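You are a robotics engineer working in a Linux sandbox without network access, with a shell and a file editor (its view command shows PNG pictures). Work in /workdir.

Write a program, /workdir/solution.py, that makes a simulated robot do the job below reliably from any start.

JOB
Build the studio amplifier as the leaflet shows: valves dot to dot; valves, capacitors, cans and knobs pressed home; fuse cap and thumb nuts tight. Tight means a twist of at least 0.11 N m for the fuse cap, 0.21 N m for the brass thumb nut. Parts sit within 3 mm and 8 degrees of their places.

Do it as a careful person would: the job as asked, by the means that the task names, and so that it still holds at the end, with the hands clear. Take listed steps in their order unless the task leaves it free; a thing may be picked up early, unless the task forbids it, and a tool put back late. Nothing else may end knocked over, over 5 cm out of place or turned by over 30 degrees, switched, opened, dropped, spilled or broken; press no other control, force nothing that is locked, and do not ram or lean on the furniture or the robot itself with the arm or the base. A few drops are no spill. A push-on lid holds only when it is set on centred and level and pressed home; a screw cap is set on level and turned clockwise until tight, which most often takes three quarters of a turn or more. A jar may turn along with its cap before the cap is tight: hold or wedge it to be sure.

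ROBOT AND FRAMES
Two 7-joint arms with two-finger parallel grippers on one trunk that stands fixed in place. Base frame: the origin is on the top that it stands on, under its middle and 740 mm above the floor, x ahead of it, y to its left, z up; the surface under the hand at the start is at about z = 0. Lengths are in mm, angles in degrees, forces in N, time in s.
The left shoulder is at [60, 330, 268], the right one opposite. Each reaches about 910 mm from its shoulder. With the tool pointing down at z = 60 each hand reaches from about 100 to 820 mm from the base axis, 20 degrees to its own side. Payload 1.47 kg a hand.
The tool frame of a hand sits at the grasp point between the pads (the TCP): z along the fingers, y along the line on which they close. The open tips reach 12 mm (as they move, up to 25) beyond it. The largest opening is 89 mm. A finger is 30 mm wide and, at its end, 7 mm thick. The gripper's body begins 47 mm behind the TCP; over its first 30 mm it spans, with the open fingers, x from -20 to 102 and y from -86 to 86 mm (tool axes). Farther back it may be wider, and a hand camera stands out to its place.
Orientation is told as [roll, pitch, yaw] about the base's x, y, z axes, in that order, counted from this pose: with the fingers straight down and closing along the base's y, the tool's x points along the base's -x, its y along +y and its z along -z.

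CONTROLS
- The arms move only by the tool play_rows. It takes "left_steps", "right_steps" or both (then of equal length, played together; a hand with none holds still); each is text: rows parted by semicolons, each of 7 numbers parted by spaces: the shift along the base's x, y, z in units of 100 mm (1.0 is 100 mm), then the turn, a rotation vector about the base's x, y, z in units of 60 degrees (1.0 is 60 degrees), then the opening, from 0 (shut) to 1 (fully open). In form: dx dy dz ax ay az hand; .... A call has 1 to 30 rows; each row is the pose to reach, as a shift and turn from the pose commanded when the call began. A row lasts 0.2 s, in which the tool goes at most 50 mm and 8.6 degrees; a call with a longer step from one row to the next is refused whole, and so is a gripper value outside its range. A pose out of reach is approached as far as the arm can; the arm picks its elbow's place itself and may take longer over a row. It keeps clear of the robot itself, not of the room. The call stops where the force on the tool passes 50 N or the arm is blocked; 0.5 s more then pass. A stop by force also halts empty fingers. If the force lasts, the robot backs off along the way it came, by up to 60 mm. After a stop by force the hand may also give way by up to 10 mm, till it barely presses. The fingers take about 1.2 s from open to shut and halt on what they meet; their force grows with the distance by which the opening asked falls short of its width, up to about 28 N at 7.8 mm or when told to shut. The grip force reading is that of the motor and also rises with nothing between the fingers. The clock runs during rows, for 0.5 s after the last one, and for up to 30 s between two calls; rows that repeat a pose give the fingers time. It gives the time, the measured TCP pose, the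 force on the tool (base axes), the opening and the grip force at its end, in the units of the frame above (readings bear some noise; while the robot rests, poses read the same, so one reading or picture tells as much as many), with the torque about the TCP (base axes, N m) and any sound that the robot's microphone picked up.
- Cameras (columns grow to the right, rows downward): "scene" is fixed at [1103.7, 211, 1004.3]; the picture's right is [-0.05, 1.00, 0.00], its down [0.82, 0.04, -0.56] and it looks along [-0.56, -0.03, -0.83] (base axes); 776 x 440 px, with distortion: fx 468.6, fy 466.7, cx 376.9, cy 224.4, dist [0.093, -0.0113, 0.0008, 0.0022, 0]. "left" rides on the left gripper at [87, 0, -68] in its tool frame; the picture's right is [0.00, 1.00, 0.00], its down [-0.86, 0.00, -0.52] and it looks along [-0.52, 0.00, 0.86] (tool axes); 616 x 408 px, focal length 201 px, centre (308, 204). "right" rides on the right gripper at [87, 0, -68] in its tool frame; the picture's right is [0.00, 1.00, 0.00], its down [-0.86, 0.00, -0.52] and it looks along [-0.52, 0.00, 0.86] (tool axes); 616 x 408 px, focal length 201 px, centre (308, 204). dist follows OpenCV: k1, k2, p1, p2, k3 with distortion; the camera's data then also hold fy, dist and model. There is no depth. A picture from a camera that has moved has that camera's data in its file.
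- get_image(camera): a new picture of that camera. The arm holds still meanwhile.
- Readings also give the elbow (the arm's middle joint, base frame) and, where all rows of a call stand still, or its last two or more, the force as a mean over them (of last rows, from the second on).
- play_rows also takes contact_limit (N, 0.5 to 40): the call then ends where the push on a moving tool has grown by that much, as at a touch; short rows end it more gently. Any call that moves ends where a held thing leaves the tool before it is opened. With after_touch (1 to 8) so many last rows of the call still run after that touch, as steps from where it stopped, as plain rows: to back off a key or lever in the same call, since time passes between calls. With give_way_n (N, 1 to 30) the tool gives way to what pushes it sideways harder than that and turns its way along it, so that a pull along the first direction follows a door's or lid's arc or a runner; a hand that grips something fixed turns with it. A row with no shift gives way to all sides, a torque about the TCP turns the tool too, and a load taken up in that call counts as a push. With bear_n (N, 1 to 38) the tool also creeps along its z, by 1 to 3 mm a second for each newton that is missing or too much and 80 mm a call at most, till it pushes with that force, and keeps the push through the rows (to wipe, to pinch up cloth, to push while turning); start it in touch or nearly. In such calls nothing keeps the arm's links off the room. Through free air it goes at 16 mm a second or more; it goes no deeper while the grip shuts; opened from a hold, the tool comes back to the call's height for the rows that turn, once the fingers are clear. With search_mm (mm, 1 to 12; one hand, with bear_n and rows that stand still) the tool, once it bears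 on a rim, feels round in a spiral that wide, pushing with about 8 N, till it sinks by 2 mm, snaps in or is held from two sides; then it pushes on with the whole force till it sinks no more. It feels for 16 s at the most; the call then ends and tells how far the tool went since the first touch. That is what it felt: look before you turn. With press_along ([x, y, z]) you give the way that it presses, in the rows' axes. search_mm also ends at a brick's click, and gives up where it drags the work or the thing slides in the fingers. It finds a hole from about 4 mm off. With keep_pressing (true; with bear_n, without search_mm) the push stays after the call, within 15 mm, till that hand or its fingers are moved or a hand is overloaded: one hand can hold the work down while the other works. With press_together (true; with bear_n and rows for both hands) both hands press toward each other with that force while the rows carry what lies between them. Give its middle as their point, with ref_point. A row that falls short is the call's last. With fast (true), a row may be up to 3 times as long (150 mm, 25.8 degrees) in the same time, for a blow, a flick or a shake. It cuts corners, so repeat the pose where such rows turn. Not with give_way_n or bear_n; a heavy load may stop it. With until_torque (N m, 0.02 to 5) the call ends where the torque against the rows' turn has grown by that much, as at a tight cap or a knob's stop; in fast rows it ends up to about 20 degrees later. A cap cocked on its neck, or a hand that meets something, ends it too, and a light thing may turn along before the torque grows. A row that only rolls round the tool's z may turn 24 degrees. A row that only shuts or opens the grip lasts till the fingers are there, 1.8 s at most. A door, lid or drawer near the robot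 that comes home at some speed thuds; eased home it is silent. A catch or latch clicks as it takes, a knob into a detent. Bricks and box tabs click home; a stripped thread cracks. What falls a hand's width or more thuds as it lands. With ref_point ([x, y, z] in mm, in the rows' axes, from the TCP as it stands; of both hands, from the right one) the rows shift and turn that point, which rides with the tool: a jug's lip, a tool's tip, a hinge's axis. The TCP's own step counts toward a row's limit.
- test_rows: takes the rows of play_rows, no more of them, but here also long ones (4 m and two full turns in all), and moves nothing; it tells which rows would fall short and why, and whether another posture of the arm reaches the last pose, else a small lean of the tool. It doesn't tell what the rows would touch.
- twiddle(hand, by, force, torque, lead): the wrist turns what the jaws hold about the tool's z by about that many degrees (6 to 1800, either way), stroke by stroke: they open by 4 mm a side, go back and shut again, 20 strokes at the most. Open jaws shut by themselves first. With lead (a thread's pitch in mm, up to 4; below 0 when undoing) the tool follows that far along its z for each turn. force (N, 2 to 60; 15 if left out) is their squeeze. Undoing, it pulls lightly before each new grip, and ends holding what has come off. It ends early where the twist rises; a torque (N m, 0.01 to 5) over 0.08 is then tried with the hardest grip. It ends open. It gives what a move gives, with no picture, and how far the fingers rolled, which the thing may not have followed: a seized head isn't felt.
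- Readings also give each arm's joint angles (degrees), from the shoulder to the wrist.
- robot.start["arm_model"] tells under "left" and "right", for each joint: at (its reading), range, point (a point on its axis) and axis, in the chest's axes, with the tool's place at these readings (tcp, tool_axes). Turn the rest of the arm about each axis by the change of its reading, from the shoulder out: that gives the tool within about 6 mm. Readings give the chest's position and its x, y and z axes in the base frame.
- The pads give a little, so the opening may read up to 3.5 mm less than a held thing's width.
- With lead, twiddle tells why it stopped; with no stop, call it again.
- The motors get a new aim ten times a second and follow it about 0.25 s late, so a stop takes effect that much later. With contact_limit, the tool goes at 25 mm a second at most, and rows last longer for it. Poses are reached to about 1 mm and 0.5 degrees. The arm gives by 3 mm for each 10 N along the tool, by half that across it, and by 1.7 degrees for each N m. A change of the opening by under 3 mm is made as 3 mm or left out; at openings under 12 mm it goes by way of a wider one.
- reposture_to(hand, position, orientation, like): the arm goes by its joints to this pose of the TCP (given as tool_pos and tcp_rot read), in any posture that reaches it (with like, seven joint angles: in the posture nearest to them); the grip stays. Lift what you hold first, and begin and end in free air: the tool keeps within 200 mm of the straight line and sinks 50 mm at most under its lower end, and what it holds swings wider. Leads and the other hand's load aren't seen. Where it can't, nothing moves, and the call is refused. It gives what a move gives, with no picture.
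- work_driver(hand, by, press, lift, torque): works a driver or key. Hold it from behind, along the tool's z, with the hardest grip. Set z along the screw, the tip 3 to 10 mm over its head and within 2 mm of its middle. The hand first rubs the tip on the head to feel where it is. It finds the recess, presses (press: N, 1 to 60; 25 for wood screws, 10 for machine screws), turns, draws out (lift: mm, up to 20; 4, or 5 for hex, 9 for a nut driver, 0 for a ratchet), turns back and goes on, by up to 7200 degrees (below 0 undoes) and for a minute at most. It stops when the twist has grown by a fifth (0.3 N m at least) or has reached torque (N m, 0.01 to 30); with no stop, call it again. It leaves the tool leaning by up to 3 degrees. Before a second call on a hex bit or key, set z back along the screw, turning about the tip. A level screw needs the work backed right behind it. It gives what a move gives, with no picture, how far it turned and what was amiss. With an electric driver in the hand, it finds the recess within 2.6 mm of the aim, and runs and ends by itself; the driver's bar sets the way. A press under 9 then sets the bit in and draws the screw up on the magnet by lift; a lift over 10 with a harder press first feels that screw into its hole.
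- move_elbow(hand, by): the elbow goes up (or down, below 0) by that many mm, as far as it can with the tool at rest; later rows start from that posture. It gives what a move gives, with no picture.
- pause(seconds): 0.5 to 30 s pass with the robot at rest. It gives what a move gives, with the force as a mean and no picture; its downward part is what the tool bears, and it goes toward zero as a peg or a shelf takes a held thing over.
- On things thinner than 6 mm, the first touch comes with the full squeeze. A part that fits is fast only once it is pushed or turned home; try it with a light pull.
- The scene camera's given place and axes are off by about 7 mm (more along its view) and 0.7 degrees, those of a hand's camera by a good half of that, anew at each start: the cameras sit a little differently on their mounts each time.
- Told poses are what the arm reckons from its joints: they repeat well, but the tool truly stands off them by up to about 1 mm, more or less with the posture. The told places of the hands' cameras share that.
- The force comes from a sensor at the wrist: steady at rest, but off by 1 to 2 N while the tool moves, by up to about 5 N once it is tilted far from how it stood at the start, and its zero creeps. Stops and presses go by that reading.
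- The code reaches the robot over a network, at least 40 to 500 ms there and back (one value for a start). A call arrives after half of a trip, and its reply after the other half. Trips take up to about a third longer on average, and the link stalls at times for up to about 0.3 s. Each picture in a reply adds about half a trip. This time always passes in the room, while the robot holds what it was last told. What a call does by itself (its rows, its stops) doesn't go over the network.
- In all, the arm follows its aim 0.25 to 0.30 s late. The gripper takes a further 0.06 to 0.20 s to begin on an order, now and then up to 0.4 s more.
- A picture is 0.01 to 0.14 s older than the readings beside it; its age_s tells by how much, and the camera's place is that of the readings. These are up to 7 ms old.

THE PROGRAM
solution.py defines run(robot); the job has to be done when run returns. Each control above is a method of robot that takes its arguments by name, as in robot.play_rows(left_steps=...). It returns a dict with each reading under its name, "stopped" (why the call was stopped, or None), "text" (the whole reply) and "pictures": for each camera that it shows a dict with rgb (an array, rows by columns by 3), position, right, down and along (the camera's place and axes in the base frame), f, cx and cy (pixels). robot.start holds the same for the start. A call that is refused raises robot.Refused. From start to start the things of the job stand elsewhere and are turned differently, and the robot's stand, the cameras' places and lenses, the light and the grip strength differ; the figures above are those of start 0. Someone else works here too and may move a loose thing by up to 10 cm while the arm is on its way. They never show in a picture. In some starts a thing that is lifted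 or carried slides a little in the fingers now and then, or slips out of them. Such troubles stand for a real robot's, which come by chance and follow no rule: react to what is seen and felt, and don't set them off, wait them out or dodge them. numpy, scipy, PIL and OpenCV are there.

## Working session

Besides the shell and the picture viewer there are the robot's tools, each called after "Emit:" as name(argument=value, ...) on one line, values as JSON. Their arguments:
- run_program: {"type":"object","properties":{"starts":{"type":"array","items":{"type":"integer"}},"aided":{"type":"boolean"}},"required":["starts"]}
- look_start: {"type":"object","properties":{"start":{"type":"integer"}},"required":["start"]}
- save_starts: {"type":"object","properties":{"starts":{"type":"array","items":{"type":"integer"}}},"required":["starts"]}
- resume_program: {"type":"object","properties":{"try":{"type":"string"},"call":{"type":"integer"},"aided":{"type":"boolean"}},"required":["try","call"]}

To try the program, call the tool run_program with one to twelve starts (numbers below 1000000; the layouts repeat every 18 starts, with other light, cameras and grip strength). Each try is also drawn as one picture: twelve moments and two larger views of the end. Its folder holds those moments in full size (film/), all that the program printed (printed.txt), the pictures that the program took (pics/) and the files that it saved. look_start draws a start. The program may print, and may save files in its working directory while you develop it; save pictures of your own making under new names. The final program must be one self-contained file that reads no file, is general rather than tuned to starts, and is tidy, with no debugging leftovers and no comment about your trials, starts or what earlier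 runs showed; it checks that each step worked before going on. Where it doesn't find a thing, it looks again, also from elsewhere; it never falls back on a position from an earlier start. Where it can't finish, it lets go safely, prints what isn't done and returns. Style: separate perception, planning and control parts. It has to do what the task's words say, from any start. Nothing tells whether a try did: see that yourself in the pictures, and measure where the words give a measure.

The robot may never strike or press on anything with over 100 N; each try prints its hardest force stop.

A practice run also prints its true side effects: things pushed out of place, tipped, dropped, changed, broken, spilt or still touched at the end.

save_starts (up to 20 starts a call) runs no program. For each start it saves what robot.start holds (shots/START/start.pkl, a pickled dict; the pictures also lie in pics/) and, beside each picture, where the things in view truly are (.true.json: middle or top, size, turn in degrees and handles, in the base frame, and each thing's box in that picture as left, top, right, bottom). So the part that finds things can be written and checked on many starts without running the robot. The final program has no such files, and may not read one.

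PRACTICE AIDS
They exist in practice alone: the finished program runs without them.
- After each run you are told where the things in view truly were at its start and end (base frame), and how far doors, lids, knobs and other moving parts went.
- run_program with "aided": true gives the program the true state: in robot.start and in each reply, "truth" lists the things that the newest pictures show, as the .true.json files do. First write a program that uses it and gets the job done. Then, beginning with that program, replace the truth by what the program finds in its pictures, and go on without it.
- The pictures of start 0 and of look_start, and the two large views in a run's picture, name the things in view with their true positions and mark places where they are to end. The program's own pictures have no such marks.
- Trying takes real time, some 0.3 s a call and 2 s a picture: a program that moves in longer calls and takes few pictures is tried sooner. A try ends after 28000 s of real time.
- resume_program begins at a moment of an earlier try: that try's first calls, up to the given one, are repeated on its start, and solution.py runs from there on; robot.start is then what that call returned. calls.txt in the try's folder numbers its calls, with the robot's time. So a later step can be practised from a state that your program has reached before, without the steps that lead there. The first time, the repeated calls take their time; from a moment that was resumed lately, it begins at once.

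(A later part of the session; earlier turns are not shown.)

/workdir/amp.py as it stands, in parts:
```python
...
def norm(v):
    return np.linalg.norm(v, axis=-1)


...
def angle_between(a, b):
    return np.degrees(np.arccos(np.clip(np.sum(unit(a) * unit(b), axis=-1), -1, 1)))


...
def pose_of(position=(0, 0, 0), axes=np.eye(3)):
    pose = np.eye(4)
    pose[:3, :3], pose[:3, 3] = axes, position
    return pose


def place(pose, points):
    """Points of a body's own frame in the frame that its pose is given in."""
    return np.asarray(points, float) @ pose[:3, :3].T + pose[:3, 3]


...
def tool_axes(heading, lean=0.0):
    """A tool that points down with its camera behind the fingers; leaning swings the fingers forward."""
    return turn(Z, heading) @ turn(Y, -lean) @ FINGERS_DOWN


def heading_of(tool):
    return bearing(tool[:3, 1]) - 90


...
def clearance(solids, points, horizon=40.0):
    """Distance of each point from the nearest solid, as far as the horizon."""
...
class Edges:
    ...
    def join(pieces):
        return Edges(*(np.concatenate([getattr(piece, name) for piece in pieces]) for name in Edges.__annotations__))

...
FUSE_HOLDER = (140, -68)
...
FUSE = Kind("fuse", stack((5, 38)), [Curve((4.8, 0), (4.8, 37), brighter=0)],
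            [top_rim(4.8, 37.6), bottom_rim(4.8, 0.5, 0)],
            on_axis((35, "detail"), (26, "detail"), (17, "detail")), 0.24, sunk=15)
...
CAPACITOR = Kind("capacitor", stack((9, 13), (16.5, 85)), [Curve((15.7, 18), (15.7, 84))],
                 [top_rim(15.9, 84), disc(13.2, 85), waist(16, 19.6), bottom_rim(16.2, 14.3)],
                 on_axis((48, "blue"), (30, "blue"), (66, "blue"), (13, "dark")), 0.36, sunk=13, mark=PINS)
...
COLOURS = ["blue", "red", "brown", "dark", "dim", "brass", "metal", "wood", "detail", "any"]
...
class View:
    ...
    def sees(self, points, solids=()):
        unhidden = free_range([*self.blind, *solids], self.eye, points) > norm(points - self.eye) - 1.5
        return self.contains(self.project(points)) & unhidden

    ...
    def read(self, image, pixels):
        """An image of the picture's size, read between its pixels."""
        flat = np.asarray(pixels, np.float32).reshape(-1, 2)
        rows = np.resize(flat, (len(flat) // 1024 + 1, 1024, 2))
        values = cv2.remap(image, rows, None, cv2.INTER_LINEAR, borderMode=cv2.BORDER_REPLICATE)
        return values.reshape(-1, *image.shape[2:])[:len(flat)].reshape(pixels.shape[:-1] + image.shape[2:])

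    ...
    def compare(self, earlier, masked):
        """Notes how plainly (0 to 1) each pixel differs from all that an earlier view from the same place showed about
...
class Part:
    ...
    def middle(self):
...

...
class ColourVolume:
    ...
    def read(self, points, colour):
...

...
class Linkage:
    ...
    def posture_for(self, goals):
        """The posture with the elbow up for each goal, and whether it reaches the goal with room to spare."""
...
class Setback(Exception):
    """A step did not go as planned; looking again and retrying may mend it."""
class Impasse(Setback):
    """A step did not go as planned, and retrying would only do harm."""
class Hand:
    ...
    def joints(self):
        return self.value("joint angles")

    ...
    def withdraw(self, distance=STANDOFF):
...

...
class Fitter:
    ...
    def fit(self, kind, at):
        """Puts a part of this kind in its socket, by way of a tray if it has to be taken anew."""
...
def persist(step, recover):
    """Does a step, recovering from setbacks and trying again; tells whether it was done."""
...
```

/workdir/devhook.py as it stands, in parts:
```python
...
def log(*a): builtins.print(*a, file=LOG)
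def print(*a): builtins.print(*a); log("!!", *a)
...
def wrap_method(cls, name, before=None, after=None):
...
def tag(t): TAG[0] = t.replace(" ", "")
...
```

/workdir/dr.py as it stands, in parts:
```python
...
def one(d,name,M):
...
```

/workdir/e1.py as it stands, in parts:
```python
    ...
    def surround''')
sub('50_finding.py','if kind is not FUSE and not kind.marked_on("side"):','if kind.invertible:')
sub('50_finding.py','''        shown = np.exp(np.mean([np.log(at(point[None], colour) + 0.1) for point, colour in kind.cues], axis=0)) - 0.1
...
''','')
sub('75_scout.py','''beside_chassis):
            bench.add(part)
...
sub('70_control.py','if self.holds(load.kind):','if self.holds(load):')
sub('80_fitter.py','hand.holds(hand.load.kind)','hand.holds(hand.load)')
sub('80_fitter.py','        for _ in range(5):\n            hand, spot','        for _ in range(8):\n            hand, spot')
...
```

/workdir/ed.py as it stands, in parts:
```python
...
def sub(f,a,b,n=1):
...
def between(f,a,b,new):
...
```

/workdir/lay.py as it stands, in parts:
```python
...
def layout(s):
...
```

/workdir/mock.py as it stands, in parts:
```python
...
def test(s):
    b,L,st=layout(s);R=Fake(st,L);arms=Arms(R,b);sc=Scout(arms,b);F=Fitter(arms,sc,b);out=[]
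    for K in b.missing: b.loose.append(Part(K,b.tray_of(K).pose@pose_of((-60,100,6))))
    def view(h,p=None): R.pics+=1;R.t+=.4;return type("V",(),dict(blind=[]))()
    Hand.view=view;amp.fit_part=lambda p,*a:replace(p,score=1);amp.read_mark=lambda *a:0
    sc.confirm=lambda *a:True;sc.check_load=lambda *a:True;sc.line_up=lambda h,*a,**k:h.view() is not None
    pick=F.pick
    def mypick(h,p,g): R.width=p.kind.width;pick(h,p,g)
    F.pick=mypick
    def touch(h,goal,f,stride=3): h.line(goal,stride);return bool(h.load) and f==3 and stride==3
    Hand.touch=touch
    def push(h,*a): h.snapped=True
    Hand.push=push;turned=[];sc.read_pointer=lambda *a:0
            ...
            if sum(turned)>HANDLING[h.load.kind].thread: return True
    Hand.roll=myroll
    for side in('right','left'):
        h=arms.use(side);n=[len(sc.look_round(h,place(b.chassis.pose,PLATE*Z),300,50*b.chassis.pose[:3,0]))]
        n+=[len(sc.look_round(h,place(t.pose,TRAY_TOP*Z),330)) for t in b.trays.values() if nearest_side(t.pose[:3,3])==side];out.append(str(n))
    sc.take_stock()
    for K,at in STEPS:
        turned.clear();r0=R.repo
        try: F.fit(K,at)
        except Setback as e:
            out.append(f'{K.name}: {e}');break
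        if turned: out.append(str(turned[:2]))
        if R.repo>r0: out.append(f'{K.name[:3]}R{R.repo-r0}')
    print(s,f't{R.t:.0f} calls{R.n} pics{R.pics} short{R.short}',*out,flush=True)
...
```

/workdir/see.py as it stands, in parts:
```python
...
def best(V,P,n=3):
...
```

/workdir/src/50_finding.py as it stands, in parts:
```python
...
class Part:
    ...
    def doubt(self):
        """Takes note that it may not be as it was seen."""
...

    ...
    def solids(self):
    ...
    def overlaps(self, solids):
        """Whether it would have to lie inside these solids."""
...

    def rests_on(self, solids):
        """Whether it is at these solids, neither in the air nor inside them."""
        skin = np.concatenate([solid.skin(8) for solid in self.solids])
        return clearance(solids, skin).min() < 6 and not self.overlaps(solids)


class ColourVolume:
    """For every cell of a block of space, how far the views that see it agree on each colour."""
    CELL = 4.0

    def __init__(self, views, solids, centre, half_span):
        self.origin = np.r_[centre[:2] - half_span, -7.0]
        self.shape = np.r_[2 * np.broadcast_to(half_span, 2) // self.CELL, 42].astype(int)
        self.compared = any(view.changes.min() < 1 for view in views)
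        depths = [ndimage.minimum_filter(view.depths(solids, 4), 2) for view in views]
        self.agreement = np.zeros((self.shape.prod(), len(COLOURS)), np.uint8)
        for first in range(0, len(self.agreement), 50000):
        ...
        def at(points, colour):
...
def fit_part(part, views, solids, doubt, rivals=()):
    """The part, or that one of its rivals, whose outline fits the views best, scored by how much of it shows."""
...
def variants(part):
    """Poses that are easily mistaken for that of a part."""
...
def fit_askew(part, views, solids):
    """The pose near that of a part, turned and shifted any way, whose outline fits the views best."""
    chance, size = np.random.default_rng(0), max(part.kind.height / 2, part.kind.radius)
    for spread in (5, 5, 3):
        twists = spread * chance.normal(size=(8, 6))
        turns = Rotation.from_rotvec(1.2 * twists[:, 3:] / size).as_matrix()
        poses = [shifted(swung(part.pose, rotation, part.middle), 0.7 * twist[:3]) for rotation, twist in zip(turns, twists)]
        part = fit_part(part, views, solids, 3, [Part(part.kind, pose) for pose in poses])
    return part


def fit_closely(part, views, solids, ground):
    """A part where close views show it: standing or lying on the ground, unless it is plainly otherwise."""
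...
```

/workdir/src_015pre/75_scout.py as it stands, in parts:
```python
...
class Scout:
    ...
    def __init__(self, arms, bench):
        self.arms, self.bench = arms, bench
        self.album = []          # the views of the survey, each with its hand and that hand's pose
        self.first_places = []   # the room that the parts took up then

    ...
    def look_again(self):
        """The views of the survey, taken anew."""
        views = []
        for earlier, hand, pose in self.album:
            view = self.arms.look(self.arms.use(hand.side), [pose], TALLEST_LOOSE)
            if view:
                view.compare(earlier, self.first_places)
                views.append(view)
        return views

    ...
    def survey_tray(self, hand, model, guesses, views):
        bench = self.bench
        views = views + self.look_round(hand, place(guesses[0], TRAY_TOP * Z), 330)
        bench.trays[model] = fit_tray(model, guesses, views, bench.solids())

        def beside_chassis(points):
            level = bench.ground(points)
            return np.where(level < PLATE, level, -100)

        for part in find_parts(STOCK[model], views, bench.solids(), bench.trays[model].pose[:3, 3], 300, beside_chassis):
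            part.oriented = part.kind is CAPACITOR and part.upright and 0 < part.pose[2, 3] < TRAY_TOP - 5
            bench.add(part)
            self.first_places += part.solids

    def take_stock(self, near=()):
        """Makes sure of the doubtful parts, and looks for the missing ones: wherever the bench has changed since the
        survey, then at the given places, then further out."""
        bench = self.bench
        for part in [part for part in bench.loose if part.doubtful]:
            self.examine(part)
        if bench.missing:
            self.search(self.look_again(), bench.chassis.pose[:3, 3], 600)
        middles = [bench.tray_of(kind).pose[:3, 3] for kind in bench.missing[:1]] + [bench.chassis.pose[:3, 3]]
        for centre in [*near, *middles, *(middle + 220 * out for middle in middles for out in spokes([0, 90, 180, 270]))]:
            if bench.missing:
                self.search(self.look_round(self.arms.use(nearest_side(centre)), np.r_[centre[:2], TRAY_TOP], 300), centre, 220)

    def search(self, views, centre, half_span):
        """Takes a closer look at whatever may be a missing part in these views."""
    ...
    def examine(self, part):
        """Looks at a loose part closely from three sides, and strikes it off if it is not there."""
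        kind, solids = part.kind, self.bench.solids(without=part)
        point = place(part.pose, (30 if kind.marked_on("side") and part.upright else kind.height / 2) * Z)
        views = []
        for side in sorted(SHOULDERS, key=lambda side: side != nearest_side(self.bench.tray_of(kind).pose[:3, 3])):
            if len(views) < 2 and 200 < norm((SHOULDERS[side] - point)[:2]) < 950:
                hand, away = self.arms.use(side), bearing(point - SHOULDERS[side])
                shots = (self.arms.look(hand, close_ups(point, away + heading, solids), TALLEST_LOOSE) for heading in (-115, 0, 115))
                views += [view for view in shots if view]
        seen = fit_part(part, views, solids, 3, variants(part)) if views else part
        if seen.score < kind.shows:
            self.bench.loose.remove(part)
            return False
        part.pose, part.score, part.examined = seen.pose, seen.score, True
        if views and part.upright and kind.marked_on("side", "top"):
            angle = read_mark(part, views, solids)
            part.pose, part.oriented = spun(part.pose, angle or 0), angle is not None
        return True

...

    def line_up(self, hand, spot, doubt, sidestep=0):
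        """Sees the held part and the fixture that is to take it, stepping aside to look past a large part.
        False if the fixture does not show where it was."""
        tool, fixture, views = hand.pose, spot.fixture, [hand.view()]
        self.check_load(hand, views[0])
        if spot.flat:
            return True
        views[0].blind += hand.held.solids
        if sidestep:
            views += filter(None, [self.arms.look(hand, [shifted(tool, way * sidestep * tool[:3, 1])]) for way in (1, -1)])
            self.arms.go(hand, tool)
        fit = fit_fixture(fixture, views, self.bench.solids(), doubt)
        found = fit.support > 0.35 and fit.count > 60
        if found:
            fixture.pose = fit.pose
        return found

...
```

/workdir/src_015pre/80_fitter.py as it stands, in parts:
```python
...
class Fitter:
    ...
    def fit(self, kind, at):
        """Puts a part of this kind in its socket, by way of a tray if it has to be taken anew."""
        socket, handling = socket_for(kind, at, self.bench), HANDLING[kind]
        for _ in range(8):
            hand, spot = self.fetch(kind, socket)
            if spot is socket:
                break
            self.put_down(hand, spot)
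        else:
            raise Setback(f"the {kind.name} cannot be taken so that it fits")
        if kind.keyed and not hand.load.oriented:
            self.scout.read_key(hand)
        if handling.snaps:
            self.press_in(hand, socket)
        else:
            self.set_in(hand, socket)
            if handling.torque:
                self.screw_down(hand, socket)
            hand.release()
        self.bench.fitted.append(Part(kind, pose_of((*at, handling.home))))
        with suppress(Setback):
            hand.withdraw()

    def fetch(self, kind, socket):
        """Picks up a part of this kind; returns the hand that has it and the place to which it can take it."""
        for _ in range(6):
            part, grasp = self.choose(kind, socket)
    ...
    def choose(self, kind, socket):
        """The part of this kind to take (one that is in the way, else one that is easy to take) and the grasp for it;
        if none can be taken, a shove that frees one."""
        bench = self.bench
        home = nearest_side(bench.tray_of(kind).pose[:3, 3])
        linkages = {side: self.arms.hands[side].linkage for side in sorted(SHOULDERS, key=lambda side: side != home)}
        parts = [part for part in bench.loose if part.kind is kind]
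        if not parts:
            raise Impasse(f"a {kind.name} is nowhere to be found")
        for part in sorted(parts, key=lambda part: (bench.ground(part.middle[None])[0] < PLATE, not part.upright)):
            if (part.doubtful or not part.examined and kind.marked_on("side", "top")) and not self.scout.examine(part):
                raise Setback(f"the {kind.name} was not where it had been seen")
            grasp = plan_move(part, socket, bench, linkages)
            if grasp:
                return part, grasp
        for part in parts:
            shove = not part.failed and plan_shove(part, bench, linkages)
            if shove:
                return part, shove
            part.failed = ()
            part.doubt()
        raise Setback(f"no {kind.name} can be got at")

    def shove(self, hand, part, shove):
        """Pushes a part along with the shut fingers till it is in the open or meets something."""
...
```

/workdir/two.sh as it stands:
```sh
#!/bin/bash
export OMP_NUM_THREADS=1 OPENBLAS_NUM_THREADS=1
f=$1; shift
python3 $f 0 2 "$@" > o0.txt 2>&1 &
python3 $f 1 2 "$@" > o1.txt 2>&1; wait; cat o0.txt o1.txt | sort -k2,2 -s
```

```bash
cd /workdir; export OMP_NUM_THREADS=1 OPENBLAS_NUM_THREADS=1; cat > e.py <<'E'
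from ed import *
f='50_finding.py'
between(f,'    def rests_on(self, solids):','class ColourVolume','''    def rests_on(self, solids):
        """Whether it is at these solids, neither in the air nor inside them; it may be slipped over a thinner one."""
        skin = np.concatenate([solid.skin(8) for solid in self.solids])
        outside = [solid for solid in solids if not (self.upright and 0 < solid.rounding < self.kind.radius - 2
                                                     and norm((solid.pose[:3, 3] - self.middle)[:2]) < 4)]
        return clearance(solids, skin).min() < 6 and not self.overlaps(outside)

    def change_in(self, views, solids):
        """How much (0 to 1) the near ones of these views have changed where the part should be."""
        core = place(self.pose, np.linspace(self.kind.sunk + 3, self.kind.height - 3, 6)[:, None] * Z)
        changes = [view.at(view.changes.astype(np.float32), core)[view.sees(core, solids)]
                   for view in views if norm(view.eye - self.middle) < 520]
        return np.concatenate([[0], *changes]).mean()


''')
f='75_scout.py'
sub(f,"self.first_places = []   # the room that the parts took up then","self.first_places = {}   # the room that each part took up then")
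sub(f,'''        views = []
        for earlier, hand, pose in self.album:''','''        bench, views = self.bench, []
        left = [solid for part, solids in self.first_places.items() for solid in solids
                if part.kind in bench.missing and part not in bench.loose]
        for earlier, hand, pose in self.album:''')
sub(f,"view.compare(earlier, self.first_places)","view.compare(earlier, left)")
sub(f,"self.first_places += part.solids","self.first_places[part] = part.solids")
sub(f,'''            self.search(self.look_again(), bench.chassis.pose[:3, 3], 600)
''','''            views = self.look_again()
            for part in [part for part in bench.loose if part.change_in(views, bench.solids(without=part)) > 0.4]:
                part.doubt()
                self.examine(part)
            self.search(views, bench.chassis.pose[:3, 3], 600)
''')
sub(f,"seen = fit_part(part, views, solids, 3, variants(part)) if views else part","seen = fit_closely(part, views, solids, self.bench.ground) if views else part")
sub(f,'''    def line_up(self''','''    def finds_holder_empty(self, hand):
        """Whether the fuse holder's mouth shows black to a hand over it."""
        view, mouth = hand.view(), place(self.bench.chassis.pose, [(*FUSE_HOLDER, height) for height in range(77, 88)])
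        return view.sees(mouth).all() and view.at(view.colours, mouth)[:, COLOURS.index("dim")].mean() > 0.85 * 255

    def line_up(self''')
f='80_fitter.py'
sub(f,'''        self.bench.fitted.append(Part(kind, pose_of((*at, handling.home))))
        with suppress(Setback):
            hand.withdraw()
''','''        with suppress(Setback):
            hand.withdraw()
        if kind is FUSE and self.scout.finds_holder_empty(hand):
            raise Setback("the fuse is not in its holder")
        self.bench.fitted.append(Part(kind, pose_of((*at, handling.home))))
''')
sub(f,'raise Impasse(f"a {kind.name} is nowhere to be found")','raise Impasse(f"the {kind.name} is nowhere to be found")')
sub(f,'''            part.doubt()
            raise Setback(f"the fingers missed''','''            part.doubt()
            if len(part.failed) > 1:
                self.bench.loose.remove(part)
            raise Setback(f"the fingers missed''')
E
python3 e.py; ./mk.sh; sed -i 's/Hand.view=view;amp.fit_part=lambda p,\*a:replace(p,score=1)/Hand.view=view;amp.fit_closely=amp.fit_part=lambda p,*a:replace(p,score=1);sc.finds_holder_empty=lambda h:False/' mock.py; grep -n "fit_part\|first_places\|look_again" mock3.py sv.py nf.py devhook.py; ./two.sh c14.py 91.2 99.1 98.3; cat sv.py; cat mock3.py
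```

```text
mock3.py:23:    Hand.view=view;amp.fit_part=lambda p,*a,**k:replace(p,score=1);amp.read_mark=lambda *a:0
devhook.py:62:for n_ in ("fit_part", "fit_held", "fit_fixture", "read_mark"): spy(n_)
devhook.py:72:wrap_method(Scout, "examine", lambda s, q: tag("examine" + q.kind.name), lambda s, r, q: log("EXAMINE", q.kind.name, r, f"{WORLD['fit_part'].score:.2f}", err(q), desc(q.pose), mk()))
devhook.py:78:wrap_method(Scout, "confirm", after=lambda s, r, q, v: log("CONFIRM", q.kind.name, r, f"{WORLD['fit_part'].score:.2f}", err(q), mk()))
99.1 fuse tilt0 0.64:e1/1 0.28:e156/0 0.25:e16/0 -> 0.46/0.24:e1/1 15+0s
98.3 ld_can tilt0 0.42:e2/0 -> 0.60/0.31:e1/0 18+0s
91.2 se_cap tilt0 0.57:e2/2 9+0s
"survey regression: finds the parts again from the recorded survey views"
from dr import *
import re,resource
D=[d for d in sorted(glob.glob('/workdir/runs/01[023]_*')) if len(glob.glob(d+'/p[0-9]*.pkl'))>30]
D=[d for d in D if not sys.argv[3:] or d[-2:] in sys.argv[3:]]
for d in D[int(sys.argv[1])::int(sys.argv[2])]:
    fs=sorted(glob.glob(d+'/p[0-9]*.pkl'));M={};t=time.time()
    for f in fs:
        s={'l':'left','r':'right'}[os.path.basename(f).split('_')[1]]
        if s not in M and 'survey' not in f: p=pickle.load(open(f,'rb'));M[s]=Mount(p['error'],p['white'])
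    if len(M)<2: continue
    ref=bench_of(pickle.load(open([f for f in fs if 'survey' not in f][0],'rb')));b=Bench();b.chassis=ref.chassis;out=[]
    for side,m in(('right',VALVE_TRAY),('left',SMALL_TRAY)):
        V=[one(d,os.path.basename(f),M) for f in fs if f'_{side[0]}_survey' in f][1:]
        b.trays[m]=ref.trays[m]
        g=lambda P:(lambda l:np.where(l<PLATE,l,-100))(b.ground(P))
        for q in find_parts(STOCK[m],V,b.solids(),b.trays[m].pose[:3,3],300,g): b.add(q)
    for r in ref.loose:
        c=min([q for q in b.loose if q.kind is r.kind],key=lambda q:norm(q.middle-r.middle),default=None)
        if c is None or norm(c.middle-r.middle)>3 or angle_between(c.axis,r.axis)>6: out.append(f"{r.kind.name} {'missing' if c is None else (round(norm(c.middle-r.middle)),round(angle_between(c.axis,r.axis)),round(c.score,2))} tilt{angle_between(r.axis,Z):.0f}")
    print(d[-11:],len(ref.loose),len(b.loose),'can%.2f'%min([q.score for q in b.loose if q.kind is CAN],default=0),'min%.2f'%min(q.score for q in b.loose),out,f'{time.time()-t:.0f}s {resource.getrusage(0).ru_maxrss/1e3:.0f}MB',flush=True)
"random drops in the kinematic stand-in"
import sys;ARGS=sys.argv[1:];sys.argv=sys.argv[:1]
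from mock import *
from dr import say,plot
def case(n):
    rng=np.random.default_rng(n);b,L,st=layout(n%18);i=[0,1,2,3,4,5,6,7,8,9,10,11,12,13,15,16][rng.integers(16)];K,at=STEPS[i]
    for k in b.missing: b.loose.append(Part(k,b.tray_of(k).pose@pose_of((-60,100,6))))
    for k,a in STEPS[:i]:
        b.loose.remove(max([p for p in b.loose if p.kind is k],key=lambda p:p.upright));b.fitted.append(Part(k,pose_of((*a,HANDLING[k].home))))
    src=max([p for p in b.loose if p.kind is K],key=lambda p:p.upright);b.loose.remove(src);S=b.solids()
    while True:
        m=src.middle+rng.uniform(0,1)*(place(b.chassis.pose,(*at,0))-src.middle)+rng.normal(0,55,3)
        tilt=rng.choice([90,180],p=[.65,.35]) if K in(KNOB,CAP,NUT) else 90
        A=turn(Z,rng.uniform(0,360))@turn(Y,tilt);q=Part(K,pose_of(m-A@(K.height/2*Z),A)).rested(float(b.ground(m[None])[0]))
        sk=np.concatenate([s.skin(8) for s in q.solids])
        if b.outside(q.middle)<70 and clearance(S,sk).min()>-1: return b,L,st,q,at,rng
def chain(n):
    b,L,st,q,at,rng=case(n);K=q.kind;R=Fake(st,L);arms=Arms(R,b);sc=Scout(arms,b);F=Fitter(arms,sc,b);out=[];t0=time.time()
    for p in b.loose:
        if p.kind is K: p.kind=replace(K)
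    b.add(q);im=plot(b,q,half=150,size=200);m0=q.middle;t=angle_between(q.axis,Z)
    def view(h,p=None): R.pics+=1;R.t+=.4;return type("V",(),dict(blind=[]))()
    Hand.view=view;amp.fit_part=lambda p,*a,**k:replace(p,score=1);amp.read_mark=lambda *a:0
    sc.confirm=lambda *a:True;sc.check_load=lambda *a:True;sc.line_up=lambda h,*a,**k:h.view() is not None
    sc.take_stock=lambda *a:None;sc.read_key=lambda h:None;sc.stands=lambda *a:True
    def examine(p): p.examined=True;p.score=1;return True
    sc.examine=examine
    pick=F.pick
    def mypick(h,p,g):
        R.width=replace(p,pose=inverse(g.grip)).span;pick(h,p,g)
        h.load.pose=shifted(swung(h.load.pose,turn(Y,rng.normal(0,1.5)),15*Z),rng.normal(0,.8,3)*(1,.3,1))
    F.pick=mypick
    ch=F.choose
    def choose(k,s):
        r=ch(k,s);out.append(say(r[1],s) if hasattr(r[1],'grip') else 'SHOVE');return r
    F.choose=choose
    def touch(h,goal,f,stride=3): h.line(goal,stride);return bool(h.load) and f==3 and stride==3
    Hand.touch=touch
    def push(h,*a): h.snapped=True
    Hand.push=push;sc.read_pointer=lambda *a:0;F.screw_down=lambda *a:None
    amp.print=lambda s:out.append(s[9:])
    ok=persist(lambda:F.fit(K,at),F.recover)
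    if not ok: cv2.imwrite(f'/tmp/m3_{n}.png',im[...,::-1])
    import re
    print(n,K.name[-6:].strip().replace(' ','_'),'ok' if ok else 'FAIL',f'tilt{t:.0f} {m0.round()} t{R.t:.0f} cpu{time.time()-t0:.0f} repo{R.repo}',' | '.join(re.sub(r' seat.*| open\d+','',o).replace('pitch','p').replace('cost','c') for o in dict.fromkeys(out)),flush=True)
if __name__=='__main__':
    ids=list(range(*map(int,ARGS[2].split('-')))) if '-' in ARGS[2] else list(map(int,ARGS[2:]))
    for n in ids[int(ARGS[0])::int(ARGS[1])]: chain(n)
```

```bash
cd /workdir; export OMP_NUM_THREADS=1 OPENBLAS_NUM_THREADS=1; cat > e.py <<'E'
from ed import *
f='50_finding.py'
sub(f,'''        twists = spread * chance.normal(size=(8, 6))
        turns = Rotation.from_rotvec(1.2 * twists[:, 3:] / size).as_matrix()
''','''        twists = spread * chance.normal(size=(8, 5))
        turns = Rotation.from_rotvec(1.2 / size * twists[:, 3:] @ part.pose[:3, :2].T).as_matrix()
''')
sub(f,'whose outline fits the views best."""\n    chance, size','whose outline fits the views best."""\n    chance, size')
sub(f,'turned and shifted any way','tilted and shifted any way')
E
python3 e.py; ./mk.sh; sed -i 's/Hand.view=view;amp.fit_part=lambda p,\*a,\*\*k:replace(p,score=1)/Hand.view=view;sc.finds_holder_empty=lambda h:False;amp.fit_closely=amp.fit_part=lambda p,*a,**k:replace(p,score=1)/' mock3.py
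sed -i 's/for n_ in ("fit_part", /for n_ in ("fit_part", "fit_closely", /; s/lambda s, r, q: log("EXAMINE", q.kind.name, r, f"{WORLD\[.fit_part.\].score:.2f}"/lambda s, r, q: log("EXAMINE", q.kind.name, r, f"{WORLD.pop('"'"'fit_closely'"'"', q).score:.2f}"/' devhook.py; grep -n EXAMINE devhook.py
cat >> devhook.py <<'E'
wrap_method(Scout, "look_again", lambda s: tag("again"))
wrap_method(Scout, "finds_holder_empty", lambda s, h: tag("holder"), lambda s, r, h: log("HOLDER empty", r))
E
(python3 mock.py 0 1 2 3 4 5 6 7 8 > o0.txt 2>&1 & python3 mock.py 9 10 11 12 13 14 15 16 17 > o1.txt 2>&1; wait); cat o0.txt o1.txt | cut -c1-220; ./two.sh mock3.py 23 31 4 7 | cut -c1-400
```

```text
72:wrap_method(Scout, "examine", lambda s, q: tag("examine" + q.kind.name), lambda s, r, q: log("EXAMINE", q.kind.name, r, f"{WORLD.pop('fit_closely', q).score:.2f}", err(q), desc(q.pose), mk()))
0 t1092 calls474 pics103 short0 [5, 5] [5, 5] knoR1 [70, 270] capR1 capR2 driR1 shiR1 recR1 outR1 outR1 valR1 [300, 300] [270, 270]
1 t1145 calls503 pics106 short0 [5, 5] [5, 5] knoR1 [60, 270] capR1 driR1 driR1 shiR1 shiR1 recR3 outR1 valR1 [300, 290] [260, 260]
2 t1044 calls462 pics97 short0 [5, 5] [5, 5] knoR1 [10, 270] capR2 capR1 driR1 shiR2 recR1 outR2 valR1 [300, 300] [280, 280]
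3 t1152 calls498 pics112 short0 [5, 5] [5, 5] knoR1 knoR1 knoR1 [10, 270] capR1 capR2 driR2 shiR1 shiR1 recR4 outR2 [300, 290] [280, 280]
4 t1204 calls523 pics118 short0 [5, 5] [5, 5] knoR1 knoR1 knoR1 [10, 270] capR1 capR4 driR1 shiR2 recR3 outR1 outR1 [290, 290] [270, 270]
5 t408 calls162 pics51 short0 [5, 5] [5, 5] knoR1 [10, 270] capR1 capacitor: there is no clear way for the hand
6 t1123 calls497 pics103 short2 [5, 5] [5, 5] fusR1 [10, 270] capR1 driR1 driR3 shiR1 recR3 outR1 valR1 [300, 300] [300, 290]
7 t1179 calls515 pics111 short0 [5, 5] [5, 5] knoR1 [10, 270] capR2 driR3 driR2 shiR1 recR2 outR2 [300, 300] [300, 290]
8 t184 calls63 pics32 short1 [5, 5] [5, 5] knoR1 knob: there is no clear way for the hand
9 t1161 calls511 pics112 short0 [5, 5] [5, 5] knoR1 [60, 270] capR1 driR1 recR2 outR2 [280, 290] [260, 260]
10 t1109 calls489 pics106 short0 [5, 5] [5, 5] knoR1 [10, 270] capR2 capR2 driR1 shiR1 shiR1 recR3 outR1 [290, 290] [290, 280]
11 t1076 calls473 pics102 short0 [5, 5] [5, 5] knoR1 [10, 270] capR2 capR1 driR3 driR1 shiR1 recR1 valR1 [300, 300] [270, 270]
12 t233 calls78 pics38 short0 [5, 5] [5, 5] knoR1 knob: there is no clear way for the hand
13 t1248 calls537 pics117 short0 [5, 5] [5, 5] knoR1 knoR1 knoR1 [10, 270] capR1 capR5 driR2 shiR2 recR1 outR1 [290, 290] [270, 270]
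14 t1062 calls479 pics97 short0 [5, 5] [5, 5] knoR1 [10, 270] capR1 capR1 driR1 shiR1 shiR1 recR1 outR1 valR1 [290, 290] [270, 280] thuR1
15 t1108 calls483 pics102 short0 [5, 5] [5, 5] [10, 270] capR1 capR1 driR3 driR2 shiR1 recR3 outR2 [300, 300] [280, 290]
16 t243 calls86 pics41 short0 [5, 5] [5, 5] knoR2 fuse: there is no clear way for the hand
17 t1142 calls490 pics106 short0 [5, 5] [5, 5] knoR1 [60, 270] capR2 capR4 driR1 driR2 shiR1 recR2 outR2 [300, 300] [290, 280]
23 knob ok tilt180 [515.   7.   9.] t109 cpu6 repo2 l p150 c11 tilt110 | l p30 c13 tilt20 | l p0 c1 socket
7 mb_nut FAIL tilt180 [353.  47.  58.] t0 cpu245 repo0 no thumb nut can be got at.
4 valve ok tilt90 [234. 109. 140.] t62 cpu6 repo2 r p70 c14 tilt0 | there is no room to put the rectifier valve in as it is held. | r p0 c6 socket
31 valve ok tilt90 [ 289. -202.   35.] t111 cpu11 repo2 r p100 c2 tilt90 | l p60 c16 tilt0 | r p0 c1 socket
```

```bash
cd /workdir; cat src/60_planning.py; diff src_014/70_control.py src/70_control.py; diff src_014/60_planning.py src/60_planning.py | head -80
```

```text
# ======================================================================================================================
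# Planning: reach and paths
# ======================================================================================================================

class Linkage:
    """An arm's joints, worked out for many postures at once."""

    def __init__(self, model, chest):
        self.zero, self.range = np.array(model["at"]), np.array(model["range"])
        self.points, self.axes = np.array(model["point"]) + chest, unit(model["axis"])
        self.tool = pose_of(np.array(model["tcp"]) + chest, Rotation.from_matrix(np.array(model["tool_axes"]).T).as_matrix())
        self.roll = np.sign(self.axes[6] @ self.tool[:3, 2])

    def forward(self, joints):
        """Tool poses, and a point on each joint's axis with its direction."""
        chain, points, axes = np.tile(np.eye(4), (len(joints), 1, 1)), [], []
        for point, axis, angles in zip(self.points, self.axes, (joints - self.zero).T):
            points.append(chain[:, :3, :3] @ point + chain[:, :3, 3])
            axes.append(chain[:, :3, :3] @ axis)
            link = np.tile(np.eye(4), (len(joints), 1, 1))
            link[:, :3, :3] = Rotation.from_rotvec(np.radians(angles)[:, None] * axis).as_matrix()
            link[:, :3, 3] = point - link[:, :3, :3] @ point
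            chain = chain @ link
        return chain @ self.tool, np.stack(points, axis=1), np.stack(axes, axis=1)

    def solve(self, joints, goals, rounds, elbow_up=False):
        """Postures near the given ones that reach the goals, and by how much (mm) they miss."""
        limits = self.range + (4, -4)
        limits[3] = (36, 177)                           # keeps the elbow from folding or stretching all the way
        for done in range(rounds + 1):
            tools, points, axes = self.forward(joints)
            twist = Rotation.from_matrix(goals[:, :3, :3] @ tools[:, :3, :3].transpose(0, 2, 1)).as_rotvec()
            error = np.hstack([(goals[:, :3, 3] - tools[:, :3, 3]) / 300, twist])
            if done == rounds or (not elbow_up and np.abs(error).max() < 1e-3):
                break
            slope = np.concatenate([np.cross(axes, tools[:, None, :3, 3] - points) / 300, axes], axis=2)
            if elbow_up:
                slope[:, 2] = 0
            gram = slope.transpose(0, 2, 1) @ slope + 2e-3 * np.eye(6)
            step = (slope @ np.linalg.solve(gram, error[..., None]))[..., 0]
            joints = joints + np.degrees(step) / np.maximum(1, np.abs(step).max(axis=1) / 0.5)[:, None]
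            if elbow_up:
                joints[:, 6] = wrap(joints[:, 6])
                limits[6] = (-180, 180)
            joints = np.clip(joints, *limits.T)
        return joints, 300 * norm(error)

    def posture_for(self, goals):
        """The posture with the elbow up for each goal, and whether it reaches the goal with room to spare."""
        goals = np.asarray(goals)
        wrist = goals[:, :3, 3] - 200 * goals[:, :3, 2] - self.points[0]
        joints = np.tile([0.0, -10, 0, 80, 0, 80, 0], (len(goals), 1))
        joints[:, 0] = bearing(wrist.T) * np.sign(self.axes[0, 2])
        local = self.forward(joints)[0][:, :3, :3].transpose(0, 2, 1) @ goals[:, :3, :3]
        joints[:, 6] = self.roll * np.degrees(np.arctan2(local[:, 1, 0] - local[:, 0, 1], local[:, 0, 0] + local[:, 1, 1]))
        joints, miss = self.solve(joints, goals, 14, elbow_up=True)
        easy = (np.abs(joints[:, 6]) < 165) & (np.abs(joints[:, 4]) < 150) & (joints[:, 5] > 15)
        return joints, (miss < 1) & easy & (self.shoulder_gap(goals) > 0)

    @staticmethod
    def strain(joints):
        """From 0 to 1, how near the elbow comes to being folded or stretched, or the wrist to being straight."""
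        return np.max([ramp(joints[:, 3], 166, 177), ramp(joints[:, 3], 46, 36), ramp(joints[:, 5], 30, 15)], axis=0)

    def shoulder_gap(self, tools):
        """How far the hand's camera and the wrist stay from the shoulders' uprights, beyond what the robot insists on."""
        own, other = self.points[0, :2], self.points[0, :2] * (1, -1)
        camera, wrist = (tools[:, :2, :3] @ point + tools[:, :2, 3] for point in (CAMERA_IN_TOOL, -200 * Z))
        return np.min([norm(camera - own) - 165, norm(wrist - own) - 165, norm(camera - other) - 175, norm(wrist - other) - 192], axis=0)

    def forearm_clearance(self, joints, solids):
        points = self.forward(joints)[1]
        along = np.linspace(0, 1, 7)[:, None]
        forearm = points[:, None, 3] * (1 - along) + points[:, None, 5] * along
        return clearance([solid for solid in solids if solid not in COLUMNS], forearm, 80).min(axis=1) - 55


@lru_cache(maxsize=None)
def hand_skin(opening):
    """Points on the fingers and on the rest of the hand, in the tool's frame."""
    fingers = finger_solids(opening)
    return (np.concatenate([solid.skin(7) for solid in fingers[:6]]),
            np.concatenate([solid.skin(11 if solid.half[2] < 30 else 18) for solid in fingers[6:] + HAND_SOLIDS]))


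def hand_clearance(tools, opening, solids, load=()):
    """For each tool pose, the room round the hand and round what it holds (solids in the tool's frame)."""
    tools = np.asarray(tools)
    fingers, body = hand_skin(round(opening))
    points = np.concatenate([body, fingers, *(solid.skin(9) for solid in load)])
    room = clearance(solids, points @ tools[:, :3, :3].transpose(0, 2, 1) + tools[:, None, :3, 3], 30)
    room[:, :len(body)] -= 3
    return room.min(axis=1)


def glide(start, goal, stride, swing, long_way=False, round_about=None):
    """Evenly spaced poses from after the start to the goal, turning about the vertical by the short or the long way,
    along a straight line or an arc round a point."""
    yaw = wrap(heading_of(goal) - heading_of(start))
    if long_way:
        yaw -= np.copysign(360, yaw)
    rest = rotation_vector(start[:3, :3].T @ turn(Z, -yaw) @ goal[:3, :3])
    centre = np.zeros(3) if round_about is None else round_about
    near, far = start[:3, 3] - centre, goal[:3, 3] - centre
    arc = 0 if round_about is None else bearing(far) - bearing(near)
    far = turn(Z, -arc) @ far
    length = np.hypot(norm(far - near), np.radians(arc) * max(norm(near[:2]), norm(far[:2])))
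    count = max(1, int(np.ceil(max(length / stride, np.hypot(yaw, norm(rest)) / swing))))
    return [pose_of(centre + turn(Z, share * arc) @ (near + share * (far - near)),
                    turn(Z, share * yaw) @ start[:3, :3] @ Rotation.from_rotvec(share * rest, degrees=True).as_matrix())
            for share in np.arange(1, count + 1) / count]


def lifted(linkage, tool, height):
    """The pose raised to a height, and drawn toward the shoulder or pushed from it if it is out of reach there."""
    top = shifted(tool, max(0, height - tool[2, 3]) * Z)
    inward = unit((linkage.points[0] - top[:3, 3]) * (1, 1, 0))
    options = [shifted(top, distance * inward) for distance in (0, 20, -30, 45, -60, 80, -100, 120)]
    return options[int(np.argmax(linkage.posture_for(options)[1]))]


def plumb(tool):
    """The pose with the fingers straight down."""
    return pose_of(tool[:3, 3], least_turn(tool[:3, 2], -Z) @ tool[:3, :3])


def routes(linkage, start, goal, lowest):
    """The corners of ways from start to goal, the simplest first: straight, over the top, and over the top with the
    fingers down."""
    if lowest <= min(start[2, 3], goal[2, 3]):
        yield [goal]
    heights = max(start[2, 3], goal[2, 3], lowest) + np.array([0, 50, 110, 190])
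    for height in heights:
        yield [lifted(linkage, start, height), lifted(linkage, goal, height), goal]
    if max(pose_gap(pose, plumb(pose)) for pose in (start, goal)) > 5:
        for height, rise in product(heights, (0, 70)):
            tops = [lifted(linkage, plumb(pose), height) for pose in (start, goal)]
            yield [shifted(start, rise * Z), *tops, shifted(goal, rise * Z), goal]


def plan_path(linkage, joints, start, goal, opening, solids, load, lowest=0.0):
    """Legs of poses from start to goal that keep clear of the solids and that the arm can follow, or None."""
    needed = min(14, hand_clearance([start, goal], opening, solids, load).min() - 1.5)
    for corners in routes(linkage, start, goal, lowest):
        pairs = [(here, there) for here, there in zip([start] + corners, corners) if not np.allclose(here, there)]
        if not pairs:
            return []
        yaws = [abs(wrap(heading_of(there) - heading_of(here))) for here, there in pairs]
        for long_way in (False, True)[:1 + (max(yaws) > 1)]:
            legs = [glide(here, there, 22, 9, long_way and yaw == max(yaws), linkage.points[0])
                    for (here, there), yaw in zip(pairs, yaws)]
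            poses = [pose for leg in legs for pose in leg]
            postures = follow(linkage, joints, poses)
            gaps = linkage.shoulder_gap(np.array([start, *poses]))
            if postures is not None and gaps.min() > min(-8, gaps[0] - 2) and postures[-1, 5] * np.sign(joints[5]) > 0:
                if (linkage.forearm_clearance(postures, solids).min() > 0
                        and hand_clearance(poses, opening, solids, load).min() >= needed):
                    return legs
                break
    return None


def follow(linkage, joints, poses):
    """The postures that the arm takes along these poses, or None if it falls short."""
    postures = [np.array([joints], float)]
    for pose in poses:
        posture, miss = linkage.solve(postures[-1], pose[None], 4)
        if miss[0] > 8:
            return None
        postures.append(posture)
    return np.concatenate(postures[1:])


def camera_on(target, distance, heading, elevation, lean=None):
    """The tool pose whose camera looks at the target along this heading, down by this elevation."""
    sight = turn(Z, heading) @ turn(Y, elevation) @ X
    axes = tool_axes(heading, 90 - elevation - CAMERA_TILT if lean is None else lean)
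    return pose_of(target - distance * sight - axes @ CAMERA_IN_TOOL, axes)


def first_free(linkage, tools, opening, solids, room=15, load=()):
    """The first of these tool poses that the arm can take with this much room, or None."""
    if len(tools):
        joints, reachable = linkage.posture_for(tools)
        for tool in np.array(tools)[reachable & (linkage.forearm_clearance(joints, solids) > 12)]:
            if hand_clearance([tool], opening, solids, load)[0] >= room:
                return tool
    return None


def fanned(angle, step, count):
    """An angle, followed by its neighbours on either side."""
    return angle + step * np.array(sorted(range(-count, count + 1), key=abs))


def overviews(centre, heading, distance):
    """Poses from which a hand's camera sees the surroundings of a point, the best first."""
    return [camera_on(centre, distance, angle, elevation, lean)
            for elevation, lean in ((66, 0), (75, 0), (70, -10), (66, 14), (84, -10)) for angle in fanned(heading, 15, 2)]


def close_ups(point, heading, solids):
    """Poses from which a hand's camera sees a point from nearby and aslant, the best first."""
    options = [(abs(angle - heading) / 15 + abs(elevation - 47) / 8 + (distance - 165) / 25 + aside / 25,
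                camera_on(point, distance, angle, elevation, 90 - elevation - aside))
               for angle, elevation, distance, aside in product(fanned(heading, 18, 4), (37, 47, 57, 68), (165, 205, 250), (8, 30))]
    tools = np.array([tool for _, tool in sorted(options, key=lambda option: option[0])])
    eyes = tools[:, :3, :3] @ CAMERA_IN_TOOL + tools[:, :3, 3]
    return tools[free_range(solids, point, eyes) > norm(eyes - point)]

198c198
<         top, high = (lifted(self.linkage, pose, RESTING_HEIGHT) for pose in (start, goal))
---
>         top, high = (lifted(self.linkage, plumb(pose), RESTING_HEIGHT) for pose in (start, goal))
201c201
<             self.touch(top, 8, stride=5)
---
>             self.touch(lifted(self.linkage, start, RESTING_HEIGHT), 8, stride=5)
211c211
<             if again or legs is None or abs(self.joints[2]) > 35:
---
>             if again or legs is None or abs(self.joints[2]) > 35 or self.joints[5] < 0:
59a60,64
>     @staticmethod
>     def strain(joints):
>         """From 0 to 1, how near the elbow comes to being folded or stretched, or the wrist to being straight."""
>         return np.max([ramp(joints[:, 3], 166, 177), ramp(joints[:, 3], 46, 36), ramp(joints[:, 5], 30, 15)], axis=0)
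> 
116a122,140
> def plumb(tool):
>     """The pose with the fingers straight down."""
>     return pose_of(tool[:3, 3], least_turn(tool[:3, 2], -Z) @ tool[:3, :3])
> 
> 
> def routes(linkage, start, goal, lowest):
>     """The corners of ways from start to goal, the simplest first: straight, over the top, and over the top with the
>     fingers down."""
>     if lowest <= min(start[2, 3], goal[2, 3]):
>         yield [goal]
>     heights = max(start[2, 3], goal[2, 3], lowest) + np.array([0, 50, 110, 190])
>     for height in heights:
>         yield [lifted(linkage, start, height), lifted(linkage, goal, height), goal]
>     if max(pose_gap(pose, plumb(pose)) for pose in (start, goal)) > 5:
>         for height, rise in product(heights, (0, 70)):
>             tops = [lifted(linkage, plumb(pose), height) for pose in (start, goal)]
>             yield [shifted(start, rise * Z), *tops, shifted(goal, rise * Z), goal]
> 
> 
119,124d142
<     def routes():
<         if lowest <= min(start[2, 3], goal[2, 3]):
<             yield [goal]
<         for height in max(start[2, 3], goal[2, 3], lowest) + np.array([0, 50, 110, 190]):
<             yield [lifted(linkage, start, height), lifted(linkage, goal, height), goal]
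< 
126,130c144,151
<     for corners in routes():
<         for long_way in (False, True):
<             legs = [glide(here, there, 22, 9, long_way and abs(wrap(heading_of(there) - heading_of(here))) > 1,
<                           linkage.points[0])
<                     for here, there in zip([start] + corners, corners) if not np.allclose(here, there)]
---
>     for corners in routes(linkage, start, goal, lowest):
>         pairs = [(here, there) for here, there in zip([start] + corners, corners) if not np.allclose(here, there)]
>         if not pairs:
>             return []
>         yaws = [abs(wrap(heading_of(there) - heading_of(here))) for here, there in pairs]
>         for long_way in (False, True)[:1 + (max(yaws) > 1)]:
>             legs = [glide(here, there, 22, 9, long_way and yaw == max(yaws), linkage.points[0])
>                     for (here, there), yaw in zip(pairs, yaws)]
132,133d152
<             if not poses:
<                 return []
136c155
<             if postures is not None and gaps.min() > min(-8, gaps[0] - 2):
---
>             if postures is not None and gaps.min() > min(-8, gaps[0] - 2) and postures[-1, 5] * np.sign(joints[5]) > 0:
```

```bash
cd /workdir; export OMP_NUM_THREADS=1 OPENBLAS_NUM_THREADS=1; cat > t.py <<'E'
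import sys;A=sys.argv[1:];sys.argv=sys.argv[:1]
from mock import *
import traceback
pp=amp.plan_path;H=[]
def plan(linkage,joints,start,goal,opening,solids,load,lowest=0.):
    r=pp(linkage,joints,start,goal,opening,solids,load,lowest)
    H.append(f"{'ok  ' if r is not None else 'NONE'} {joints.round()} {start[:3,3].round()} h{heading_of(start):.0f} l{angle_between(start[:3,2],-Z):.0f} -> {goal[:3,3].round()} h{heading_of(goal):.0f} l{angle_between(goal[:3,2],-Z):.0f} {linkage.posture_for([goal])[0][0].round()} {traceback.extract_stack()[-3].name}");return r
amp.plan_path=plan
for s in A[2:][int(A[0])::int(A[1])]: test(int(s));print('\n'.join(H[-6:]))
E
./two.sh t.py 8 12 16 5 >/dev/null; cat o0.txt o1.txt
```

```text
8 t184 calls63 pics32 short1 [5, 5] [5, 5] knoR1 knob: there is no clear way for the hand
NONE [  0. 102.   0.  36.   0. 174. 162.] [782. 325. 400.] h-18 l0 -> [784. 321. 176.] h61 l25 [   7.   49.    0.   58.  -26.   65. -103.] travel
ok   [  0. 102.   0.  36.   0. 174. 162.] [782. 325. 400.] h-18 l0 -> [782. 325. 400.] h-18 l0 [  0. 102.   0.  36.   0. 174. 162.] unwind
NONE [   1.  102.    0.   36.    0.  174. -119.] [784. 321. 400.] h61 l0 -> [784. 321. 176.] h61 l25 [   7.   49.    0.   58.  -26.   65. -103.] travel
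NONE [   1.  102.    0.   36.    0.  174. -119.] [784. 321. 400.] h61 l0 -> [783. 322. 134.] h27 l10 [   2.   51.    0.   59.   -5.   61. -149.] travel
ok   [   1.  102.    0.   36.    0.  174. -119.] [784. 321. 400.] h61 l0 -> [784. 321. 400.] h61 l0 [   1.  102.    0.   36.    0.  174. -119.] unwind
NONE [   1.  102.    0.   36.    0.  174. -152.] [783. 322. 400.] h27 l0 -> [783. 322. 134.] h27 l10 [   2.   51.    0.   59.   -5.   61. -149.] travel
16 t243 calls86 pics41 short0 [5, 5] [5, 5] knoR2 fuse: there is no clear way for the hand
ok   [ 16.  39. -18.  80.  29.  41. 143.] [784. 278. 176.] h-22 l25 -> [786. 274. 176.] h57 l25 [  11.   50.    0.   56.  -25.   66. -103.] travel
ok   [   7.   50.    7.   56.  -31.   67. -101.] [786. 274. 176.] h57 l25 -> [786. 275. 134.] h54 l10 [   7.   60.    0.   42.   -9.   73. -116.] travel
ok   [   2.   61.   13.   42.  -21.   74. -112.] [786. 275. 134.] h54 l10 -> [463.  33. 227.] h-12 l10 [  38.   -0.    0.  120.   -5.   51. -151.] travel
ok   [   1.    5.   37.  126.  -11.   42. -147.] [463.  33. 164.] h-12 l10 -> [794. 366. 140.] h-198 l10 [ -4.  55.   0.  52.   4.  64. -23.] travel
ok   [   1.    5.   37.  126.  -11.   42. -147.] [463.  33. 164.] h-12 l10 -> [463.  33. 400.] h-12 l0 [  36.    7.    0.   81.   -0.   93. -156.] unwind
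NONE [ -3. 103.   0.  36.   0. 174. -21.] [794. 366. 400.] h-198 l0 -> [794. 366. 140.] h-198 l10 [ -4.  55.   0.  52.   4.  64. -23.] travel
12 t233 calls78 pics38 short0 [5, 5] [5, 5] knoR1 knob: there is no clear way for the hand
NONE [  4. 104.   0.  36.   0. 174. 162.] [797. 279. 400.] h-22 l0 -> [799. 275. 176.] h57 l25 [  11.   55.    0.   47.  -25.   69. -105.] travel
ok   [  4. 104.   0.  36.   0. 174. 162.] [797. 279. 400.] h-22 l0 -> [797. 279. 400.] h-22 l0 [  4. 104.   0.  36.   0. 174. 162.] unwind
NONE [   4.  104.    0.   36.    0.  174. -119.] [799. 275. 400.] h57 l0 -> [799. 275. 176.] h57 l25 [  11.   55.    0.   47.  -25.   69. -105.] travel
NONE [   4.  104.    0.   36.    0.  174. -119.] [799. 275. 400.] h57 l0 -> [796. 268. 137.] h-114 l30 [ 13.  62.   0.  42. -31.  73.  89.] travel
ok   [   4.  104.    0.   36.    0.  174. -119.] [799. 275. 400.] h57 l0 -> [799. 275. 400.] h57 l0 [   4.  104.    0.   36.    0.  174. -119.] unwind
NONE [  5. 104.   0.  36.   0. 174.  71.] [796. 268. 400.] h-114 l0 -> [796. 268. 137.] h-114 l30 [ 13.  62.   0.  42. -31.  73.  89.] travel
5 t408 calls162 pics51 short0 [5, 5] [5, 5] knoR1 [10, 270] capR1 capacitor: there is no clear way for the hand
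ok   [-12.   9. -27.  75.   4.  97. 112.] [470. 620. 420.] h-30 l0 -> [470.  43. 482.] h-90 l78 [  8. -12.   0. 118.  80.  79.  77.] travel
ok   [ 15. -12.  -6. 118.  79.  78.  77.] [470.  43. 482.] h-90 l78 -> [470. 620. 420.] h-30 l0 [-35.   8.   0.  75.  -0.  97. 115.] travel
ok   [ 24. -12. -11. 111.  53.  74.  91.] [470. -63. 450.] h90 l55 -> [336. 171. 274.] h25 l0 [  61.   19.    0.   85.   -0.   76. -144.] travel
ok   [  25.   27.   44.   94.  -20.   67. -131.] [336. 171. 195.] h25 l0 -> [ 320. -289.  117.] h-139 l44 [-21. -36.   0. 175.  59.  54. -97.] travel
ok   [  25.   27.   44.   94.  -20.   67. -131.] [336. 171. 195.] h25 l0 -> [336. 131. 400.] h25 l0 [  59.   15.    0.   69.   -0.   95. -146.] unwind
NONE [  9. -39.   0. 122.  -0.  97. -25.] [ 320. -289.  400.] h-146 l0 -> [ 320. -289.  117.] h-139 l44 [-21. -36.   0. 175.  59.  54. -97.] travel
```

```bash
cd /workdir; export OMP_NUM_THREADS=1 OPENBLAS_NUM_THREADS=1; cat > e.py <<'E'
from ed import *
sub('60_planning.py','(0, 20, -30, 45, -60, 80, -100, 120)','(0, 20, -30, 45, -60, 80, -100, 120, 160, 210)')
E
python3 e.py; ./mk.sh; python3 - <<'E'
s=open('mock.py').read()
s=s.replace('''        try: F.fit(K,at)
        except Setback as e:
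            out.append(f'{K.name}: {e}');break
''','''        amp.print=lambda t:out.append(f'[{K.name}: {t}]')
        if not persist(lambda:F.fit(K,at),F.recover): out.append('FAILED');break
''')
open('mock.py','w').write(s)
E
./two.sh t.py 8 12 16 5 >/dev/null; grep -v "^ok\|^NONE" o0.txt o1.txt; cat > t2_.py <<'E'
import sys;A=sys.argv[1:];sys.argv=sys.argv[:1]
from mock import *
b,L,st=layout(5);K=L['right']
print([(q.middle.round(),q.axis) for q in b.loose if q.kind is CAPACITOR])
g=pose_of((320,-289,117),tool_axes(-139,44));print(K.posture_for([g]))
E
python3 t2_.py
```

```text
o0.txt:8 t1135 calls492 pics108 short1 [5, 5] [5, 5] knoR1 knoR1 [60, 270] capR1 capR1 driR2 driR1 shiR2 recR1 outR1 [300, 300] [300, 280]
o0.txt:16 t1160 calls507 pics109 short0 [5, 5] [5, 5] knoR2 fusR1 [80, 230] capR1 capR1 driR1 shiR1 shiR1 recR2 outR1 outR1 [300, 300] [270, 270] thuR1
o1.txt:12 t1202 calls514 pics114 short0 [5, 5] [5, 5] knoR1 knoR1 [60, 270] capR1 driR3 driR1 shiR2 recR3 outR2 outR1 valR1 [300, 300] [270, 270]
o1.txt:5 t1150 calls494 pics112 short0 [5, 5] [5, 5] knoR1 [10, 270] capR1 [capacitor: Setback: there is no clear way for the hand.] capR4 driR1 driR1 recR2 outR1 valR1 [300, 300] [290, 280]
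[(array([ 310., -249.,   16.]), array([-0.75, -0.66,  0.  ])), (array([ 164., -132.,   49.]), array([0., 0., 1.]))]
(array([[ 21.21,   5.44,   0.  , 133.74, -13.71,  83.27, -12.87]]), array([ True]))
```

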